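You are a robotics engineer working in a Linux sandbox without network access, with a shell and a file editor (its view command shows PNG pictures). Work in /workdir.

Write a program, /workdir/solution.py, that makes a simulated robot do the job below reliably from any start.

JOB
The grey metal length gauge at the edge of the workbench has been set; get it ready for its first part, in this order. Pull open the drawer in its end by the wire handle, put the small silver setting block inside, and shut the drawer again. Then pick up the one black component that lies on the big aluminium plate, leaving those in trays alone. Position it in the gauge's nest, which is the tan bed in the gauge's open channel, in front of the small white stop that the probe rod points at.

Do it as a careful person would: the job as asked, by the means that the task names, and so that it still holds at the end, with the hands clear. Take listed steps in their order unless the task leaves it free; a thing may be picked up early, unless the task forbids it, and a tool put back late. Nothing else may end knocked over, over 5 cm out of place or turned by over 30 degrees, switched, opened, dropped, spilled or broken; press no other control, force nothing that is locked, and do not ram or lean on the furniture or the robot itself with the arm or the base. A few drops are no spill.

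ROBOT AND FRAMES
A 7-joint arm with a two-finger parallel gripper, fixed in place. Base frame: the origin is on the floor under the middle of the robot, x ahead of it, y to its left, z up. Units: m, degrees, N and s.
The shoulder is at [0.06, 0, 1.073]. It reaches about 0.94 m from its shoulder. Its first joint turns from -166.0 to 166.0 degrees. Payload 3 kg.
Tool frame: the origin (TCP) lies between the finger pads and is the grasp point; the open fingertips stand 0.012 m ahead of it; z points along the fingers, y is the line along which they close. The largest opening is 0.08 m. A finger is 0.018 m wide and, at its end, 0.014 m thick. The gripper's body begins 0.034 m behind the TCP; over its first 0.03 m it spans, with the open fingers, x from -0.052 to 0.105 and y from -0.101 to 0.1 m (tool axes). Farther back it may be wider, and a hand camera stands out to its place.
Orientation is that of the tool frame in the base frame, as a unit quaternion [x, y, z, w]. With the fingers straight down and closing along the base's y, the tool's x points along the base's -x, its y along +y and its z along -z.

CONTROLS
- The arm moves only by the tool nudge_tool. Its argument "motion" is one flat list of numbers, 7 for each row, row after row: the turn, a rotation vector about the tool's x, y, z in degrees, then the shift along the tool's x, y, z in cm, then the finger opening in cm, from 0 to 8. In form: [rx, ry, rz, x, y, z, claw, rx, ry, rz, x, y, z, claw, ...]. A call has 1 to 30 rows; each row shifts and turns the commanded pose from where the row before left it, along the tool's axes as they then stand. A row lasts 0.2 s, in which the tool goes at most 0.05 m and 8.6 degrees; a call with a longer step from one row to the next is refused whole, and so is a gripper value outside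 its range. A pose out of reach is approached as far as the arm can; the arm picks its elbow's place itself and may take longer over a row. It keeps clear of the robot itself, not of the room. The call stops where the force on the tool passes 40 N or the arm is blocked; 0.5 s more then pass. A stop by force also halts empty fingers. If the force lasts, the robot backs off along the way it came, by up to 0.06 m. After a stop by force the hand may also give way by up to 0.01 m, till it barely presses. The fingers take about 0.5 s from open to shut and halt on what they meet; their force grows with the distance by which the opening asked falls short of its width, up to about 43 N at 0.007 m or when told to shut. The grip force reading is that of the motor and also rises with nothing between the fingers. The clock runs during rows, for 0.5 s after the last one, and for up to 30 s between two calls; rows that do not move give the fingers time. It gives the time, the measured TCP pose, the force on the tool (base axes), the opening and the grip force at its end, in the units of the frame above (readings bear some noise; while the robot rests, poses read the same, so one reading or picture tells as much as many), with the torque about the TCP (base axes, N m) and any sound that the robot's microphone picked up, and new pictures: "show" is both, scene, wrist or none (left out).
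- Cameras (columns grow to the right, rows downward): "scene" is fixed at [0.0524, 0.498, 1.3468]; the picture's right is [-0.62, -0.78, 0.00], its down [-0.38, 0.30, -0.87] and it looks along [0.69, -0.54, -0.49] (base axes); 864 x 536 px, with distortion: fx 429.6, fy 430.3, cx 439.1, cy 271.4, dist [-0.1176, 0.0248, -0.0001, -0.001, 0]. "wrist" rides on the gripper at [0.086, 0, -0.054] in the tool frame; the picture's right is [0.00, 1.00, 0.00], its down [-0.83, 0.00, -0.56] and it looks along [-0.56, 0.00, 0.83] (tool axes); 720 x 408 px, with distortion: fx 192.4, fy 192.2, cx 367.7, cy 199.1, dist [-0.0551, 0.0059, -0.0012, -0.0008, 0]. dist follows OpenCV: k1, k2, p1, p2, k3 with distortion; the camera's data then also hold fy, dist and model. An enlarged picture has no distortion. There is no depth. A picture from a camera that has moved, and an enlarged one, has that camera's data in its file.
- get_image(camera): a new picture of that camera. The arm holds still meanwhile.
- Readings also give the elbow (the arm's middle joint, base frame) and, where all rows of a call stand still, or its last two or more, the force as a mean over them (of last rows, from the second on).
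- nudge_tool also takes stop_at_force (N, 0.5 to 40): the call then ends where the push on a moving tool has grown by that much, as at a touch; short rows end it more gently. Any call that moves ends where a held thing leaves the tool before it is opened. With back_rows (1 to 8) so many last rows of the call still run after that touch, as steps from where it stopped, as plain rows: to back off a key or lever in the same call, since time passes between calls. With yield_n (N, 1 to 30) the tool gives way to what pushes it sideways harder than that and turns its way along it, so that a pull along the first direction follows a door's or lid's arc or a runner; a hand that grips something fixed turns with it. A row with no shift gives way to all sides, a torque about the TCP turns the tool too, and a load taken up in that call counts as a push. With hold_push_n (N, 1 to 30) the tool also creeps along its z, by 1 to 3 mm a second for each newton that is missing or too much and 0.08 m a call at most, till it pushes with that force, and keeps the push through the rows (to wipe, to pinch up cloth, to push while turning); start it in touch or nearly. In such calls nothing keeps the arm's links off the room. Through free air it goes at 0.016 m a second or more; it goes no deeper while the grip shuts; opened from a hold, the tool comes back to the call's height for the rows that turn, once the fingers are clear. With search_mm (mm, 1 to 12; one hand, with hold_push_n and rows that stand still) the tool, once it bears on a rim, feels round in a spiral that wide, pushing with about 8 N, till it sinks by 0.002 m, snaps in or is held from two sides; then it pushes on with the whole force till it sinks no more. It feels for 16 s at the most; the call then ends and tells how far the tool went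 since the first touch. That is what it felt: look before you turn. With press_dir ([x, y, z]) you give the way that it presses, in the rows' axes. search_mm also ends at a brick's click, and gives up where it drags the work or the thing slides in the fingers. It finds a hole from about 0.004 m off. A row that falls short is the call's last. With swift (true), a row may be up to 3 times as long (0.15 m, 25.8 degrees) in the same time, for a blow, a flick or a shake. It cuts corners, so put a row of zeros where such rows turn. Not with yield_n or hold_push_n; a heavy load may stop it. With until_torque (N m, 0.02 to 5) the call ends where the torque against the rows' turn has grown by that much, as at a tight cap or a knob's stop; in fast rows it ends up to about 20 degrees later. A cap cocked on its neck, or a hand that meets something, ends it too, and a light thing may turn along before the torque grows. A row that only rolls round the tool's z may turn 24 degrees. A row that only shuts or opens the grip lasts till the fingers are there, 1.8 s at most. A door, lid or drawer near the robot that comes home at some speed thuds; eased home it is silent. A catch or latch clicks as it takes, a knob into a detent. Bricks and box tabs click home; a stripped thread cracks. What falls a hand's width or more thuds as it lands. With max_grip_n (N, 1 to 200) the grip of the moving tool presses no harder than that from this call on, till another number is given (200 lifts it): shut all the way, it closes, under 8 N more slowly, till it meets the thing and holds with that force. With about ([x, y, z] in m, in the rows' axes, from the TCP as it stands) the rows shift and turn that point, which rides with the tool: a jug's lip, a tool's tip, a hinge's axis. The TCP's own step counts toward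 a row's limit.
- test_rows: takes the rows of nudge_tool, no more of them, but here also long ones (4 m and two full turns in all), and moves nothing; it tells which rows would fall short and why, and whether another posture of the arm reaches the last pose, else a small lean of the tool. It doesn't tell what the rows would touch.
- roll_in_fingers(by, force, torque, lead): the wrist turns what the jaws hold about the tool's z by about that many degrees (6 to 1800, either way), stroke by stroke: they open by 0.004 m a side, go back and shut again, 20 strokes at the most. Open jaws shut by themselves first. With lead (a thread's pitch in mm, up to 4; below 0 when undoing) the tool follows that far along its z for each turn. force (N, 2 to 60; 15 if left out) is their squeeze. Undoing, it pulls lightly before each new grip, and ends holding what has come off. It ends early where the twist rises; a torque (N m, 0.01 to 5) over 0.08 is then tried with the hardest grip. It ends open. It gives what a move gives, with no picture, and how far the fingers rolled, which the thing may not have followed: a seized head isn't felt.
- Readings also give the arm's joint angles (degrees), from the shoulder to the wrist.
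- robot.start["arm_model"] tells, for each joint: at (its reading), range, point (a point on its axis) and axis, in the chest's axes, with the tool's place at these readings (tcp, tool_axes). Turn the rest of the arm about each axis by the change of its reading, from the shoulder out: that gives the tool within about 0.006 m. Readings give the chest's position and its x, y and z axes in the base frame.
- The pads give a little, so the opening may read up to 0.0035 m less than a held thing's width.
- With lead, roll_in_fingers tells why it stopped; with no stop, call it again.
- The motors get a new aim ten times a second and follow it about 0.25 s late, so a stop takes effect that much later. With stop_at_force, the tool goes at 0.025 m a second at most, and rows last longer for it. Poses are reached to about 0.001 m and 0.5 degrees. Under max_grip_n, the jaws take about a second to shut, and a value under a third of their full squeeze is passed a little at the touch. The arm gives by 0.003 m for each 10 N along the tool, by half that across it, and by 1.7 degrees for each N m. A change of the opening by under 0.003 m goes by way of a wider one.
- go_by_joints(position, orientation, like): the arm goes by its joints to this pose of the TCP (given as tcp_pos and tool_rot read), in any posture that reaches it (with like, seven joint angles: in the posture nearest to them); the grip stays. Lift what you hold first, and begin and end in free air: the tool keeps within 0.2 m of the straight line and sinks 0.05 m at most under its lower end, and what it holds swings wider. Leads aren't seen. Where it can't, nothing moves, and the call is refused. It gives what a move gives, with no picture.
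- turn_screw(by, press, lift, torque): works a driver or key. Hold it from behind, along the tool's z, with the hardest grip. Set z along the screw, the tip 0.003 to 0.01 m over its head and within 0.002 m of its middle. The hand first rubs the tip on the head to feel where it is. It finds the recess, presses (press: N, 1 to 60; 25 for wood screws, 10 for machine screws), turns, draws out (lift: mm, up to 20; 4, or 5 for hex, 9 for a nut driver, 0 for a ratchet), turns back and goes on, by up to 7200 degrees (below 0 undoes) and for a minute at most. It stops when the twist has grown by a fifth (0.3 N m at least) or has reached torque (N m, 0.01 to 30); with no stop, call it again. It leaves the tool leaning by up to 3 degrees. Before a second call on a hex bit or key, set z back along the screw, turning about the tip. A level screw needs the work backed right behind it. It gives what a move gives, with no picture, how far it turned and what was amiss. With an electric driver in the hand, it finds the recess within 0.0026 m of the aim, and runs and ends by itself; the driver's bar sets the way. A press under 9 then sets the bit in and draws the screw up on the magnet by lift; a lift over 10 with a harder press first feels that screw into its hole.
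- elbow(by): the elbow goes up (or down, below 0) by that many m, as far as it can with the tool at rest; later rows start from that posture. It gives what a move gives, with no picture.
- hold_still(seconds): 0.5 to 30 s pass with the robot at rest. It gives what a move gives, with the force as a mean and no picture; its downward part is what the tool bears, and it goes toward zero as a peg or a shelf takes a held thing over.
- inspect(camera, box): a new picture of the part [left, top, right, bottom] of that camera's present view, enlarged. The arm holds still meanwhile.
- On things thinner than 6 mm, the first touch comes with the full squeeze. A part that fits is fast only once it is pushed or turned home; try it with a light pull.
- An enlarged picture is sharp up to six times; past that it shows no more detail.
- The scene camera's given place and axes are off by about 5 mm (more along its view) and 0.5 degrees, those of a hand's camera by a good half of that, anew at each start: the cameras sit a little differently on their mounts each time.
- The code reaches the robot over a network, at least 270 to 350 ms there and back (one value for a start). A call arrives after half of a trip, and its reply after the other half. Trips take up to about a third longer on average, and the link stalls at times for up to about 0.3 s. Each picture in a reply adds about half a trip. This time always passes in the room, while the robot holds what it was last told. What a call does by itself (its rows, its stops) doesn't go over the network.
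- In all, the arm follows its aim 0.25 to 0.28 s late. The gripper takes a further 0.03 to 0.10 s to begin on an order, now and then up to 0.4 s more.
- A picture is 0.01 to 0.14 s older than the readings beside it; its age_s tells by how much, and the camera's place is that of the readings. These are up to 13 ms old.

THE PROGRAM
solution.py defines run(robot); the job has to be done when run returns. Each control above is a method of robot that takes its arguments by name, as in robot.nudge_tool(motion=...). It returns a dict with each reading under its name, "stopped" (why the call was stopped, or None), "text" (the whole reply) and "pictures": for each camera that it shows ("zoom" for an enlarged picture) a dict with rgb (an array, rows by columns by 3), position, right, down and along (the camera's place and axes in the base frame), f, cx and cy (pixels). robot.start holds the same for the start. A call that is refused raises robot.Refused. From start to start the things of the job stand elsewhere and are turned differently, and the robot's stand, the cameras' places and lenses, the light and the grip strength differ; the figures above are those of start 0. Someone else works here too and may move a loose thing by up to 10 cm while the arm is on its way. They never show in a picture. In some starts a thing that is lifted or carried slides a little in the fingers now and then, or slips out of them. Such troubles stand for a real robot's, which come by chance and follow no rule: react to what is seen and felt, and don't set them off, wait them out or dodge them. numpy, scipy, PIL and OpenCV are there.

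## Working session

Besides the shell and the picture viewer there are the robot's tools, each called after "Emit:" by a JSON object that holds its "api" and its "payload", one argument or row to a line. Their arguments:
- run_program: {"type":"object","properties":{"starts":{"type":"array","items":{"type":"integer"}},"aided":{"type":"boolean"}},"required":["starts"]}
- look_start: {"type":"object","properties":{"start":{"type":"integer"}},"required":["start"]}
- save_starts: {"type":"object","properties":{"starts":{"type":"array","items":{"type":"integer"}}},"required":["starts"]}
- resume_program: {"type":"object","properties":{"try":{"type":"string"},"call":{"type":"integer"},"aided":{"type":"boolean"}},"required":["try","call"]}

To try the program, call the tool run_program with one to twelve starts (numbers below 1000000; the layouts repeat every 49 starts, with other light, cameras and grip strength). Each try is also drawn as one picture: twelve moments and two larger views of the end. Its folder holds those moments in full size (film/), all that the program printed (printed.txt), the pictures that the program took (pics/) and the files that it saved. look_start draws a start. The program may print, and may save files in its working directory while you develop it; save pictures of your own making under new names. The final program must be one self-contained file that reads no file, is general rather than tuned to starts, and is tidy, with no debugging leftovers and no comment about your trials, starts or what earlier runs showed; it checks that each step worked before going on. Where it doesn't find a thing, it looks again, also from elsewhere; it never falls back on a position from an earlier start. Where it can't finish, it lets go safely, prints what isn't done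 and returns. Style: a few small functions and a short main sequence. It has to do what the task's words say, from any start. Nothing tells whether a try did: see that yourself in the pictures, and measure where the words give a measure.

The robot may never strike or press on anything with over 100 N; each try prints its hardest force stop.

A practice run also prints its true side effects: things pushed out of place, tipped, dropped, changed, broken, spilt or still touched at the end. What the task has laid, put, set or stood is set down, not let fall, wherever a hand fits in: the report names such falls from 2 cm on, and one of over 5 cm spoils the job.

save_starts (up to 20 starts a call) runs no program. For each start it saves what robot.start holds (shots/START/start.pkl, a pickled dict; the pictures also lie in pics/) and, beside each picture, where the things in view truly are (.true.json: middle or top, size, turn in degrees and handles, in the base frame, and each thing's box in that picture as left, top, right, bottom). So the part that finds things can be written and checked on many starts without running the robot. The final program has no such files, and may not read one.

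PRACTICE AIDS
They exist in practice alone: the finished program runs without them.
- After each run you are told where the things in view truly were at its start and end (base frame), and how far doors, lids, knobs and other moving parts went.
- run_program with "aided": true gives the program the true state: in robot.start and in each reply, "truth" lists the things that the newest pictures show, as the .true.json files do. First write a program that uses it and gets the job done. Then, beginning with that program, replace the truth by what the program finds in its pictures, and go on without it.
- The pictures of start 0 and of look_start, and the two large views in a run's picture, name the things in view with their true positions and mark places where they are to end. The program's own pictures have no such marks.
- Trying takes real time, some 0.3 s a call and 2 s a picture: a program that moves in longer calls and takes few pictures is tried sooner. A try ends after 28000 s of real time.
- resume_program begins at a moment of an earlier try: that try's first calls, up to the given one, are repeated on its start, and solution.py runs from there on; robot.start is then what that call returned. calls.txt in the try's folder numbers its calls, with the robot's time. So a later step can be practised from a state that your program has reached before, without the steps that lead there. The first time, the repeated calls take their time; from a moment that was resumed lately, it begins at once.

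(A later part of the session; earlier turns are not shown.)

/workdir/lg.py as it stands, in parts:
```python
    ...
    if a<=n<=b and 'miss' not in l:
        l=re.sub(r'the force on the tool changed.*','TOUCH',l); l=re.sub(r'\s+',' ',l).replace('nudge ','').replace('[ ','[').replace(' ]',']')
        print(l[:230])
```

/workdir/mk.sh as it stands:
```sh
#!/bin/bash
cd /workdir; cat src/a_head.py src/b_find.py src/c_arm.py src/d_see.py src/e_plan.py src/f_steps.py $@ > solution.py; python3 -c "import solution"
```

```bash
cd /workdir && for d in runs/035_start*; do s=${d##*start}; echo == $s; grep -E "\[ ?-2(7|8|9)[0-9]\.[0-9]* +[12][0-9]\.[0-9]* +[0-9]\.[0-9]* *\]" $d/log.txt | sed 's/the force on the tool changed.*/TOUCH/' | cut -c1-200; done; python3 sm.py 35
```

```text
== 1038
  [44] nudge t97 [-296.9   25.6    6.7] [-65.3 -26.6  46.1] F [-0.4  1.2 -2.8] w70.4/1 [-94  19   7 138  70  54 -25]  
  [45] nudge t102 [-277.9   24.9    7. ] [-65.4 -26.8  45.7] F [-1.9  1.6 -0.7] w70.4/1 [-93  20   7 135  70  53 -23] stopped in row 22: TOUCH
  [46] nudge t105 [-276.2   24.5    5.4] [-65.4 -27.1  45.3] F [-1.   1.9 -3.8] w70.9/2 [-93  21   7 134  70  53 -23] stopped in row 8: TOUCH
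  [47] nudge t107 [-276.1   24.5    5.4] [-65.2 -26.9  45.9] F [-2.9  4.  -2.1] w70.9/4 [-93  21   7 135  71  53 -24] stopped in row 7: TOUCH
  [48] nudge t108 [-289.5   24.7    7. ] [-64.8 -26.2  45.9] F [-0.3 -0.2  0.8] w70.0/0 [-93  20   6 136  70  54 -25]  
== 1064
  [44] nudge t94 [-296.8   24.7    5.8] [-65.  -27.1  45.9] F [ 1.  -0.6 -2.2] w70.3/1 [ 73   9 -18 155  83  55 -33]  
  [45] nudge t100 [-278.1   24.7    6.5] [-64.9 -26.7  46. ] F [-0.2 -1.6 -0.5] w70.5/1 [ 73  10 -17 153  84  54 -33] stopped in row 24: TOUCH
  [46] nudge t102 [-276.3   24.7    4.8] [-65.4 -27.2  45.5] F [ 1.1 -2.5 -4.9] w71.1/2 [ 73  10 -17 152  84  54 -32] stopped in row 6: TOUCH
  [47] nudge t105 [-276.6   25.1    5.3] [-65.  -26.8  46.3] F [ 1.7 -4.2 -5.1] w71.1/3 [ 73  10 -16 152  85  54 -33] stopped in row 8: TOUCH
  [48] nudge t106 [-290.7   23.6    7.4] [-64.9 -26.6  46.5] F [0.  0.4 0.9] w70.2/0 [ 72   9 -17 154  84  55 -34]  
== 2025
  [44] nudge t94 [-297.    26.1    7. ] [-65.3 -26.8  46. ] F [ 0.2 -1.5 -2.4] w70.3/2 [ 72   9  -6 153  94  49 -32]  
  [45] nudge t100 [-277.    23.5    6.2] [-65.2 -26.9  45.8] F [ 0.6 -3.1 -1.9] w70.3/1 [ 72  12  -5 150  93  49 -30] stopped in row 25: TOUCH
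  [46] nudge t102 [-276.6   24.     6.1] [-65.1 -26.7  45.9] F [ 0.7 -2.2 -4.5] w70.7/3 [ 72  12  -4 150  94  48 -30] stopped in row 7: TOUCH
  [47] nudge t103 [-291.    24.7    8.1] [-65.  -26.4  46.4] F [-0.1 -0.2  0.1] w69.9/0 [ 72  10  -5 152  94  49 -32]  
== 3005
  [44] nudge t92 [-297.5   25.4    5.7] [-65.  -27.   46.2] F [-0.5 -1.4 -0.1] w70.1/1 [ 60  10   7 152  92  48 -32]  
  [45] nudge t97 [-278.    24.9    5.9] [-64.9 -26.8  45.7] F [ 0.1 -1.7 -0.9] w70.3/1 [ 60  12   8 149  92  46 -30] stopped in row 23: TOUCH
  [46] nudge t99 [-277.9   24.9    6. ] [-65.2 -27.1  45.3] F [-0.1 -2.4 -3.3] w70.6/2 [ 60  12   8 149  92  46 -30] stopped in row 6: TOUCH
  [47] nudge t100 [-291.2   25.6    7.8] [-64.9 -26.4  45.9] F [ 0.2 -0.6 -0.2] w70.2/0 [ 59  10   8 152  92  47 -32]  
035_start1038 B(-124,-4.8,82).81 B(-123,-5.0,82).90 T.50 bed0.70 C(4,-112,284).83 C(4,-111,284).98 g-76,5,0,36 C(0,-1.8,0).83 
035_start1064 B(-244,6,113).90 B(-244,7,113).87 T.51 bed-1.10 C(-6,-180,259).87 C(-7,-179,260).98 g-100,0,0,36 C(-2,-1.8,360).84 
035_start2025 B(-133,-1.8,153).87 B(-132,-1.8,153).82 T.50 bed-0.30 C(26,-259,5).76 C(26,-260,9).97 g9,5,0,36 C(2,-0.2,360).84 
035_start3005 B(-133,-2.0,153).83 B(-132,-2.2,153).82 T.66 bed-0.70 C(26,-261,5).65 C(26,-260,7).97 g7,5,0,36 C(1,0.0,360).82 
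miss std [1.07 0.88 0.99] 99% [3.5 2.2 2.6]
```

```bash
cd /workdir && cat > solution.py <<'E'
def run(robot):
    s = robot.start
    print(s['tcp_pos'], s['contact_force'], s.get('stopped'))
E
```

```text
(no output)
```

Emit:
{"api": "resume_program", "payload": {
  "try": "034_start3005",
  "call": 53
}}

```text
start 3005: the program ran to its end; ended at 106 s after 0 calls; force stops 0; side effects: none; picture: runs/036_start3005/film.png
truly, at the start (base frame, m): gauge drawer middle [0.131, 0.504, 0.79], slid to 0.0 (shut 0.0, open 0.15); setting block middle [0.157, 0.568, 0.837], turned -117.0 degrees; finished component middle [0.415, 0.727, 0.868], turned -173.0 degrees; gauge nest top [0.155, 0.7, 0.832], turned 90.0 degrees; steel rod middle [0.135, 0.621, 0.836], turned 90.0 degrees; finished component middle [0.246, 0.535, 0.824], turned 90.0 degrees; finished component middle [0.288, 0.502, 0.824], turned 89.0 degrees; finished component middle [0.246, 0.535, 0.807], turned 90.0 degrees; finished component middle [0.289, 0.535, 0.824], turned 91.0 degrees; finished component middle [0.246, 0.568, 0.807], turned 91.0 degrees; finished component middle [0.289, 0.568, 0.824], turned 89.0 degrees; finished component middle [0.331, 0.502, 0.824], turned 91.0 degrees; finished component middle [0.289, 0.601, 0.824], turned 90.0 degrees; finished component middle [0.332, 0.535, 0.824], turned 88.0 degrees; thin air tube middle [0.046, 0.702, 0.821]; finished component middle [0.374, 0.503, 0.841], turned 89.0 degrees
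truly, at the end (base frame, m): gauge drawer middle [0.131, 0.501, 0.79], slid to 0.0024 (shut 0.0, open 0.15); finished component middle [0.415, 0.727, 0.868], turned -173.0 degrees; gauge nest top [0.155, 0.7, 0.832], turned 90.0 degrees; finished component middle [0.246, 0.535, 0.824], turned 90.0 degrees; finished component middle [0.288, 0.502, 0.824], turned 89.0 degrees; finished component middle [0.246, 0.568, 0.807], turned 91.0 degrees; finished component middle [0.289, 0.535, 0.824], turned 91.0 degrees; steel rod middle [0.135, 0.621, 0.836], turned 90.0 degrees; finished component middle [0.289, 0.568, 0.824], turned 89.0 degrees; finished component middle [0.331, 0.502, 0.824], turned 91.0 degrees; finished component middle [0.332, 0.535, 0.824], turned 88.0 degrees; finished component middle [0.289, 0.601, 0.824], turned 90.0 degrees; finished component middle [0.374, 0.503, 0.841], turned 89.0 degrees; blister tray middle [0.352, 0.568, 0.839], turned 90.0 degrees; blister tray middle [0.353, 0.568, 0.822], turned 90.0 degrees; finished component middle [0.288, 0.634, 0.807], turned 89.0 degrees
truly, parts that move: gauge drawer slides from 0 (shut) to 150 (open) mm: 0 at the start, 0 to 129.2 on the way, 2.4 at the end; reset button slides from 0 (shut) to 4 (open) mm: -0 at the start, -0 to -0 on the way, -0 at the end; gauge button slides from 0 (shut) to 4 (open) mm: -0 at the start, -0 to -0 on the way, -0 at the end; nip button slides from 0 (shut) to 4 (open) mm: -0 at the start, -0 to -0 on the way, -0 at the end; bench power switch turns from 0 (shut) to 90 (open) degrees: 90 at the start, 90 to 90 on the way, 90 at the end
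[0.1298, 0.4188, 0.8392] [0.1, -0.3, -0.9] stopped in row 17: the force on the tool changed by as much as was asked; the commanded pose now lies on the row's line, as far along as the tool got
```

```bash
cd /workdir && ./mk.sh && wc -l solution.py
```

```text
705 solution.py
```

```bash
cd /workdir && md5sum solution.py && awk 'length>120' solution.py | wc -l; grep -n -i -E "print|open\(|pickle|truth|debug" solution.py; cat src/b_find.py src/d_see.py src/e_plan.py
```

```text
ca48d9fb661f14802b0b4861fa974cdf  solution.py
0
704:        print(f'Not done: {"; ".join(left)}. Reason: {trouble}.')


# ---- Spotting the gauge ----

STICKER = np.array([-86.0, 25.6, 1.0])  # the yellow label on the gauge's cover
# Patches of the gauge: x0, x1, y0, y1, z, then brightness and warmth against those of its cover.
LOOKS = [(-265, -190, -45, 95, 1, 0, 0), (-180, -105, -45, 95, 1, 0, 0), (-100, -88, -45, 0, 1, 0, 0),
         (-100, -88, 50, 90, 1, 0, 0), (-18, 18, -14, 14, 0, -.05, .45), (-55, 45, 52, 62, 20, .2, .25),
         (-55, 45, 28, 36, -8, -.6, .1), (-68, -57, -35, 35, -8, -.6, .1), (-20, 55, 72, 75, 42, -1.3, .1),
         (-25, 50, -52, -47, 30, -1.3, .1), (-25, 130, -180, -85, 33, .1, 0), (-25, 130, -290, -190, 33, .1, 0),
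         (120, 160, -45, 80, 70, -.5, .05), (-260, -90, 125, 145, 1, -.45, 0), (-335, -312, 0, 95, 1, -.45, .1)]


def correlation(values, model):
    """Row-wise correlation with the model, skipping what is unseen and scaled down for it."""
    seen = np.isfinite(values)
    n = np.maximum(seen.sum(-1, keepdims=True), 1)
    a, b = (np.where(seen, v - np.where(seen, v, 0).sum(-1, keepdims=True) / n, 0) for v in (values, model))
    return (a * b).sum(-1) / np.sqrt((a * a).sum(-1) * (b * b).sum(-1) + 1e-6) * np.sqrt(seen.mean(-1))


def spot_gauge(pic):
    """Score and rough frame of the gauge: each yellow spot is tried as its sticker, at every heading."""
    view = View(pic, Frame())
    light, warm = view.tones()
    yellow = warm - cv2.medianBlur(np.clip(warm * 60 + 100, 0, 255).astype(np.uint8), 31) / 60 + 100 / 60
    rows, cols = np.nonzero((yellow == cv2.dilate(yellow, np.ones((9, 9)))) & (yellow > .2) & (light > 3.4))
    points = np.array([(x, y, z) for x0, x1, y0, y1, z, *_ in LOOKS
                       for x, y in product(np.linspace(x0, x1, 4), np.linspace(y0, y1, 4))]) - STICKER
    model = np.repeat(np.array(LOOKS)[:, 5:], 16, 0)
    yaws = np.arange(0, 360, 3.0)
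    fans = np.einsum('aij,nj->ani', turn('z', yaws[:, None]).as_matrix(), points)
    best = 0.0, None
    for i in np.argsort(-yellow[rows, cols])[:150]:
        patch = yellow[max(rows[i] - 12, 0):rows[i] + 13, max(cols[i] - 12, 0):cols[i] + 13]
        v, u = np.nonzero(patch > .6 * yellow[rows[i], cols[i]])
        spot = view.hit((max(cols[i] - 12, 0) + u.mean(), max(rows[i] - 12, 0) + v.mean()), STICKER[2])
        if not 250 < np.hypot(*spot[:2]) < 1000:
            continue
        score = sum(correlation(view.sample(im, fans + spot), m) for im, m in zip((light, warm), model.T)) / 2
        k = np.argmax(score)
        if score[k] > best[0]:
            best = score[k], Frame(*(spot - turn('z', yaws[k]).apply(STICKER))[:2], yaws[k])
    return best


# ---- Measuring in close pictures ----

SCREWS = np.array([[-78.4, 97.3, 1], [-166.9, 99.7, 1], [-263.5, 96.8, 1], [-264.2, -53.2, 1]])  # on the cover


def flatten(view, image, plane):
    """The picture laid onto a grid of points, with its middle tone where it shows nothing."""
    flat = view.sample(image, plane)
    return np.nan_to_num(flat, nan=np.nanmedian(flat) if np.isfinite(flat).any() else 0).astype(np.float32)


def disc(radius):
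    x = np.arange(-int(radius) - 1, int(radius) + 2)
    return np.clip(radius + .5 - np.hypot(x, x[:, None]), 0, 1).astype(np.float32)


def landmarks(view, leeway):
    """The sticker and the cover's screws, as pairs of known place and pixel."""
    light, warm = view.tones()
    found, step = [], .25
    for mark in [STICKER, *SCREWS]:
        plane = mark + grid(-28, 28, -28, 28, 0, step)
        if mark is STICKER:
            flat = flatten(view, warm, plane)
            strength = cv2.blur(np.minimum(flat - np.median(flat), .7), (int(10 / step) + 1, int(22 / step) + 1))
        else:
            dark = cv2.morphologyEx(flatten(view, light, plane), cv2.MORPH_BLACKHAT, np.uint8(disc(5 / step) > .5))
            strength = cv2.filter2D(dark, -1, disc(3.3 / step) / disc(3.3 / step).sum())
        strength = cv2.GaussianBlur(strength, (0, 0), .7 / step) * (np.linalg.norm(plane - mark, axis=2) < leeway)
        if strength.max() > .15:
            found.append((mark, view.project(plane.reshape(-1, 3)[strength.argmax()])))
    return found


def survey(pics, frame):
    """The gauge's frame and the camera's mount that best explain the landmarks, and how many fit."""
    def misses(x):
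        views = [View(pic, Frame(*x[:3]), x[3:]) for pic in pics]
        return np.array([(view.hit(uv, mark[2]) - mark)[:2] for view, marks in zip(views, seen) for mark, uv in marks])

    x = np.r_[frame.origin[:2], frame.yaw, np.zeros(6)]
    for leeway, scale in ((14, 3), (6, 1), (2.5, .4)):
        seen = [landmarks(View(pic, Frame(*x[:3]), x[3:]), leeway) for pic in pics]
        x = least_squares(lambda x: np.r_[misses(x).ravel(), x[3:6] / 10, x[6:]], x, loss='cauchy', f_scale=scale).x
    return Frame(*x[:3]), x[3:], int((np.abs(misses(x)).reshape(-1, 2).max(1) < .8).sum())


# gap: how far over its foot the fingertips hold it; sure: the outline's score from which it counts as seen
Thing = namedtuple('Thing', 'name length width height gap dark sure')
Spot = namedtuple('Spot', 'foot yaw score')
BLOCK = Thing('setting block', 26, 20, 9, 4, False, .6)
COMPONENT = Thing('component', 25.5, 23.5, 6, 1.2, True, .53)


def around(p, reach):
    """The level area round a place."""
    return p[0] - reach, p[0] + reach, p[1] - reach, p[1] + reach, p[2]


def best_outline(view, light, thing, area, step, yaws):
    """The place in an area (x0, x1, y0, y1, level) where the thing's four edges show best."""
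    x0, x1, y0, y1, level = area
    rim = 20
    plane = grid(x0 - rim, x1 + rim, y0 - rim, y1 + rim, level, step)
    low, top = (flatten(view, light, plane + z * UP) for z in (0, thing.height))
    if thing.dark:
        low, top = (cv2.morphologyEx(f, cv2.MORPH_OPEN, np.uint8(disc(3.2 / step) > .5)) for f in (low, top))
    window, inner = grid(-rim, rim, -rim, rim, 0, step), (slice(int(rim / step), -int(rim / step)),) * 2
    best = Spot(None, 0, -1)
    for yaw in yaws:
        score = 0
        for side in range(4):
            out, along = turn('z', yaw + 90 * side).as_matrix().T[:2]
            depth, span = (thing.width, thing.length) if side % 2 else (thing.length, thing.width)
            u = (window @ out - depth / 2) / (.3 + .8 * step)
            kernel = u * np.exp(-u * u / 2) * (np.abs(window @ along) < span / 2 - 1)
            kernel = np.where(u > 0, kernel / kernel[u > 0].sum(), kernel / -kernel[u < 0].sum())
            edge = cv2.filter2D(top if thing.dark else -top, -1, kernel)
            if thing.dark:  # a side that faces the camera is as dark as the top, and shows the foot's edge
                edge = np.where((view.eye - plane) @ out > depth / 2, cv2.filter2D(low, -1, kernel), edge)
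            score = score + np.sqrt(np.clip(edge[inner], 0, 1)) / 4
        if score.max() > best.score:
            best = Spot(plane[inner].reshape(-1, 3)[score.argmax()], yaw, score.max())
    return best


def tabs(view, light, foot, yaw):
    """How clearly the component's three bright tabs, 7 mm apart, show at the end that faces this way."""
    end = grid(7, 14, -10.5, 10.5, COMPONENT.height, .5)
    flat = flatten(view, light, foot + end @ turn('z', yaw).as_matrix().T)
    wave = np.exp(2j * np.pi * end[:, 0, 1] / 7) * np.hanning(len(end))
    return np.abs(wave @ cv2.blur(flat - flat.mean(0), (4, 1))).max()


def locate(view, thing, area):
    """Where the thing lies in the area, with the heading of its length; None if it isn't there."""
    light, warm = view.tones()
    foot, yaw, score = best_outline(view, light, thing, area, 1, np.arange(0, 180, 6))
    if score < thing.sure:
        return None
    if thing is COMPONENT:
        yaw = max(yaw + np.arange(0, 360, 90), key=lambda yaw: tabs(view, light, foot, yaw))
    if foot[2] == CHANNEL[4]:  # on the tan bed, colour tells the black sides from the shadows of the rails
        light = (light + 3 * warm) / 2
    return best_outline(view, light, thing, around(foot, 3), .25, yaw + np.arange(-8, 9))


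def bed_middle(view):
    """How far to the side of its reckoned place the nest's tan bed shows."""
    plane = grid(-48, 42, -27, 27, 0, .1)
    warmth = np.median(flatten(view, view.tones()[1], plane), axis=1)
    y = plane[warmth > (warmth.max() + warmth.min()) / 2, 0, 1]
    return (y.min() + y.max()) / 2 if y.size and abs(np.ptp(y) - 46) < 2 else 0


# ---- Planning grasps ----

# Level areas x0, x1, y0, y1, z.
COVER, PLATE, CHANNEL = (-272, -88, -52, 102, 1), (-35, 145, -298, -72, 33), (-50, 45, -36, 36, 0)
TRAY = np.array([-210.0, 25.0, -54.0])  # the middle of the shut drawer's floor
RAILS = np.array([0.0, 0.0, 3.0])  # the nest, at the height of the side rails on which the fingertips land
CORNER = np.array([-12.0, -100.0, 33.0])  # the part of the plate that is easiest to reach
# What stands round the work, as boxes x0, x1, y0, y1, top.
OBSTACLES = np.array([
    (-278, -75, -55, 104, 1), (-82, -76, -52, 92, 7),                   # cover and its rod
    (-39, -24, -20, 20, 8), (29, 111, -12, 12, 7), (-67, 55, 45, 68, 21),  # stop, probe, bar in the channel
    (-29, 66, 70, 77, 48), (-34, 61, -56, -43, 34),                     # black walls
    (59, 113, -56, -50, 66), (59, 113, 83, 90, 66), (111, 200, -56, 90, 71),  # grey walls and tower
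    (-40, 147, -365, -67, 33), (58, 66, -77, -69, 38),                  # plate and its screw
    (-28, 70, -345, -305, 44), (-130, -10, -420, -305, 135), (-10, 200, -380, -322, 68),  # nipper, hose
    (-180, -95, -400, -280, 108), (-225, -45, -300, -57, 15)])          # bristles, trays
# Points on the hand's body, wrist and camera, in the tool's frame.
BODY = np.array([(s * x, y, z) for y in np.linspace(-101, 101, 35) for s in (1, -1)
                 for x, z in ((5, -34), (16, -34), (23, -55), (31, -100))]
                + [(55 * np.cos(a), 55 * np.sin(a), -125) for a in np.arange(16) * np.pi / 8]
                + [(x, y, z) for y in (-16, -8, 0, 8, 16)
                   for x, z in ((-52, -41), (-52, -64), (73, -65), (85, -56), (97, -48), (106, -61))])
UPPER_ARM, FOREARM, WRIST_BACK, WRIST_ASIDE = 326.6, 392.8, 207.0, 88.0
# Which side of a thing the hand faces, its turn against that side, its lean, how far it stays short of the
# thing's middle, and how much wider than the thing it opens.
Grasp = namedtuple('Grasp', 'quarter twist pitch roll shift spare')
# Where the fingertips come down, their opening, and the poses that follow.
Move = namedtuple('Move', 'pose claw way')


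def clearance(points, boxes):
    """How far the nearest of the points keeps from the boxes."""
    p = points[:, None]
    return np.max([boxes[:, 0] - p[..., 0], p[..., 0] - boxes[:, 1], boxes[:, 2] - p[..., 1],
                   p[..., 1] - boxes[:, 3], p[..., 2] - boxes[:, 4]], 0).min()


def fits(arm, pose, claw, level):
    """Whether the arm reaches a pose at ease, and the hand over that level touches nothing else."""
    R, shoulder = tool(pose), arm.shoulder()
    last_joint = np.radians(np.arange(-200, 111, 5))
    wrists = pose[:3] - R.apply(np.c_[-WRIST_ASIDE * np.cos(last_joint), WRIST_ASIDE * np.sin(last_joint),
                                      np.full(len(last_joint), WRIST_BACK)])
    spans = np.linalg.norm(wrists - shoulder, axis=1)
    nearest, span = spans.argmin(), spans.min()
    if span > UPPER_ARM + FOREARM - 3 or nearest in (0, len(spans) - 1):
        return False
    line = (wrists[nearest] - shoulder) / span
    sag = np.arccos((span ** 2 + FOREARM ** 2 - UPPER_ARM ** 2) / (2 * span * FOREARM))
    above = UP - line * line[2]
    forearm = np.cos(sag) * line - np.sin(sag) * above / np.linalg.norm(above)
    if forearm @ R.apply(UP) > np.cos(np.radians(15)):
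        return False
    fingers = [(x, s * (claw / 2 + y), z) for s in (1, -1) for x in (-9, 0, 9)
               for y, z in ((0, 12), (7, 12), (14, 12), (15, -6), (21, -15), (26, -24))]
    body = np.r_[pose[:3] + R.apply(BODY), wrists[nearest] + grid(-30, 30, -30, 30, -55, 30).reshape(-1, 3)]
    return min(clearance(body, OBSTACLES),
               clearance(pose[:3] + R.apply(fingers), OBSTACLES[OBSTACLES[:, 4] > level + 1])) > 2.5


def way_fits(arm, poses, claw, level):
    poses = [arm.unwound(pose) for pose in poses]
    between = (pose for a, b in zip(poses, poses[1:]) for pose in np.linspace(a, b, 9)[1:-1])
    return all(fits(arm, pose, claw, level) for pose in chain(poses, between))


def hold_pose(spot, grasp):
    """The pose in which the fingertips stand on the ground on both sides of a thing."""
    heading = spot.yaw + 90 * grasp.quarter + grasp.twist
    lean, roll = np.radians([grasp.pitch, grasp.roll])
    ahead = 9 * np.clip(grasp.pitch / 35, -1, 1) * np.cos(lean) - 12 * np.sin(lean) - grasp.shift * np.sign(lean)
    height = 12 * np.cos(lean) + 9 * abs(np.sin(lean)) + 25 * abs(np.sin(roll))
    place = spot.foot + turn('z', heading).apply([ahead, -11 * np.sin(roll), height])
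    return np.r_[place, heading, grasp.pitch, grasp.roll]


def opening(thing, grasp):
    return (thing.length if grasp.quarter % 2 else thing.width) + grasp.spare + abs(grasp.twist) * .3


def way_in(pose):
    """From a clear height by way of the place for a close look down to a pose."""
    return [raised(backed(pose, 55), CLEAR), backed(pose, 55), moved(pose, 12 * UP), pose]


def grasps(arm, thing, spot, quarters=range(4), twists=(0,), lean=0):
    """The ways to grip a thing that fit, the plainest first."""
    def cost(grasp):
        swing = abs(arm.unwound(hold_pose(spot, grasp))[3] - arm.bearing(spot.foot))
        return np.abs(grasp[1:]) @ [4, 1, 4, 3, -8] + 6 * (grasp.quarter % 2) + swing / 20

    ways = product(quarters, twists, range(-lean, lean + 1, 5), (0, -4, 4), (0, 6), (12, 7))
    for grasp in sorted((Grasp(*way) for way in ways), key=cost):
        if way_fits(arm, way_in(hold_pose(spot, grasp))[::-1], opening(thing, grasp), spot.foot[2]):
            yield grasp


def plan_block(arm, spot, tray):
    """Take the block, carry it low over the cover, and lower it into the tray as soon as it is past the edge."""
    for grasp in grasps(arm, BLOCK, spot):
        pose = hold_pose(spot, grasp)
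        lifted = moved(pose, 12 * UP)
        before, past = (np.r_[x, tray[1], lifted[2], 0, 0, 0] for x in (COVER[0] + 22, COVER[0] - 30))
        return Move(pose, opening(BLOCK, grasp), [lifted, lifted, before, past, np.r_[tray + 42 * UP, 0, 0, 0]])
    raise NotDone('the hand cannot get at the setting block')


def carry_way(arm, pose, goal, level):
    """The lowest way that fits from a pose over the plate's corner and down to a goal on a level; or None."""
    if way_fits(arm, way_in(goal), 32, level):
        for z in max(pose[2], goal[2] - level + PLATE[4]) + np.array([10, 20, 40, 70]):
            way = [raised(pose, z), np.r_[CORNER[:2], z, goal[3], pose[4], 0], raised(goal, z)]
            if way_fits(arm, way, 26, -np.inf):
                return [*np.repeat(way, 2, 0), moved(goal, 10 * UP)]


def plan_component(arm, spot):
    """Carry the component lengthwise into the nest if one grasp does for both places; else onto the plate's
    corner, turned so that the next grasp will.  Where there is no room to grip it, slide it."""
    if spot.foot[2] == CHANNEL[4]:
        return plan_slide(arm, spot, -spot.foot, -np.clip(askew(spot), -25, 25))
    direct = ((grasp, grasp._replace(pitch=grasp.pitch - ease, roll=roll), Spot(RAILS, yaw, 1))
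              for grasp in grasps(arm, COMPONENT, spot, quarters=(0, 2), lean=25)
              for ease in (0, 5, -5, 10, -10) for roll in (0, 3, -3, 5, -5) for yaw in (0, 180))
    staged = ((grasp, grasp._replace(twist=0, roll=0), Spot(CORNER, yaw + flip, 1))
              for grasp in grasps(arm, COMPONENT, spot, twists=(0, -8, 8, -16, 16, -24, 24), lean=50)
              for yaw in (0, -20, 20, -40, 40, -60, 60, -80, 80) for flip in (0, 180))
    for grasp, release, goal in chain(direct, staged):
        pose = hold_pose(spot, grasp)
        way = carry_way(arm, pose, hold_pose(goal, release), goal.foot[2])
        if way:
            return Move(pose, opening(COMPONENT, grasp), way)
    inward = np.array([10, -160, PLATE[4]]) - spot.foot
    return plan_slide(arm, spot, 45 * inward / np.linalg.norm(inward), 0)


def askew(spot):
    """By how much a thing's length is turned against the channel."""
    return (spot.yaw + 90) % 180 - 90


def plan_slide(arm, spot, shift, spin):
    """Set the shut fingertips on top of the component, and shift and spin it where it lies."""
    top = Spot(spot.foot + COMPONENT.height * UP, arm.bearing(spot.foot), 1)
    goal = Spot(top.foot + shift, top.yaw + spin, 1)
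    for roll, short, lean, twist, side in product((0, 4, -4, 8, -8), (0, 6), range(0, 51, 3),
                                                  sorted(range(-90, 91, 5), key=abs), (1, -1)):
        pose, end = (hold_pose(place, Grasp(1 - side, twist, side * lean, roll, short, 0)) for place in (top, goal))
        if way_fits(arm, way_in(pose)[::-1], 0, top.foot[2]) and way_fits(arm, [pose, end], 0, top.foot[2]):
            return Move(pose, 0, [end])
    raise NotDone('the hand cannot get at the component')
```

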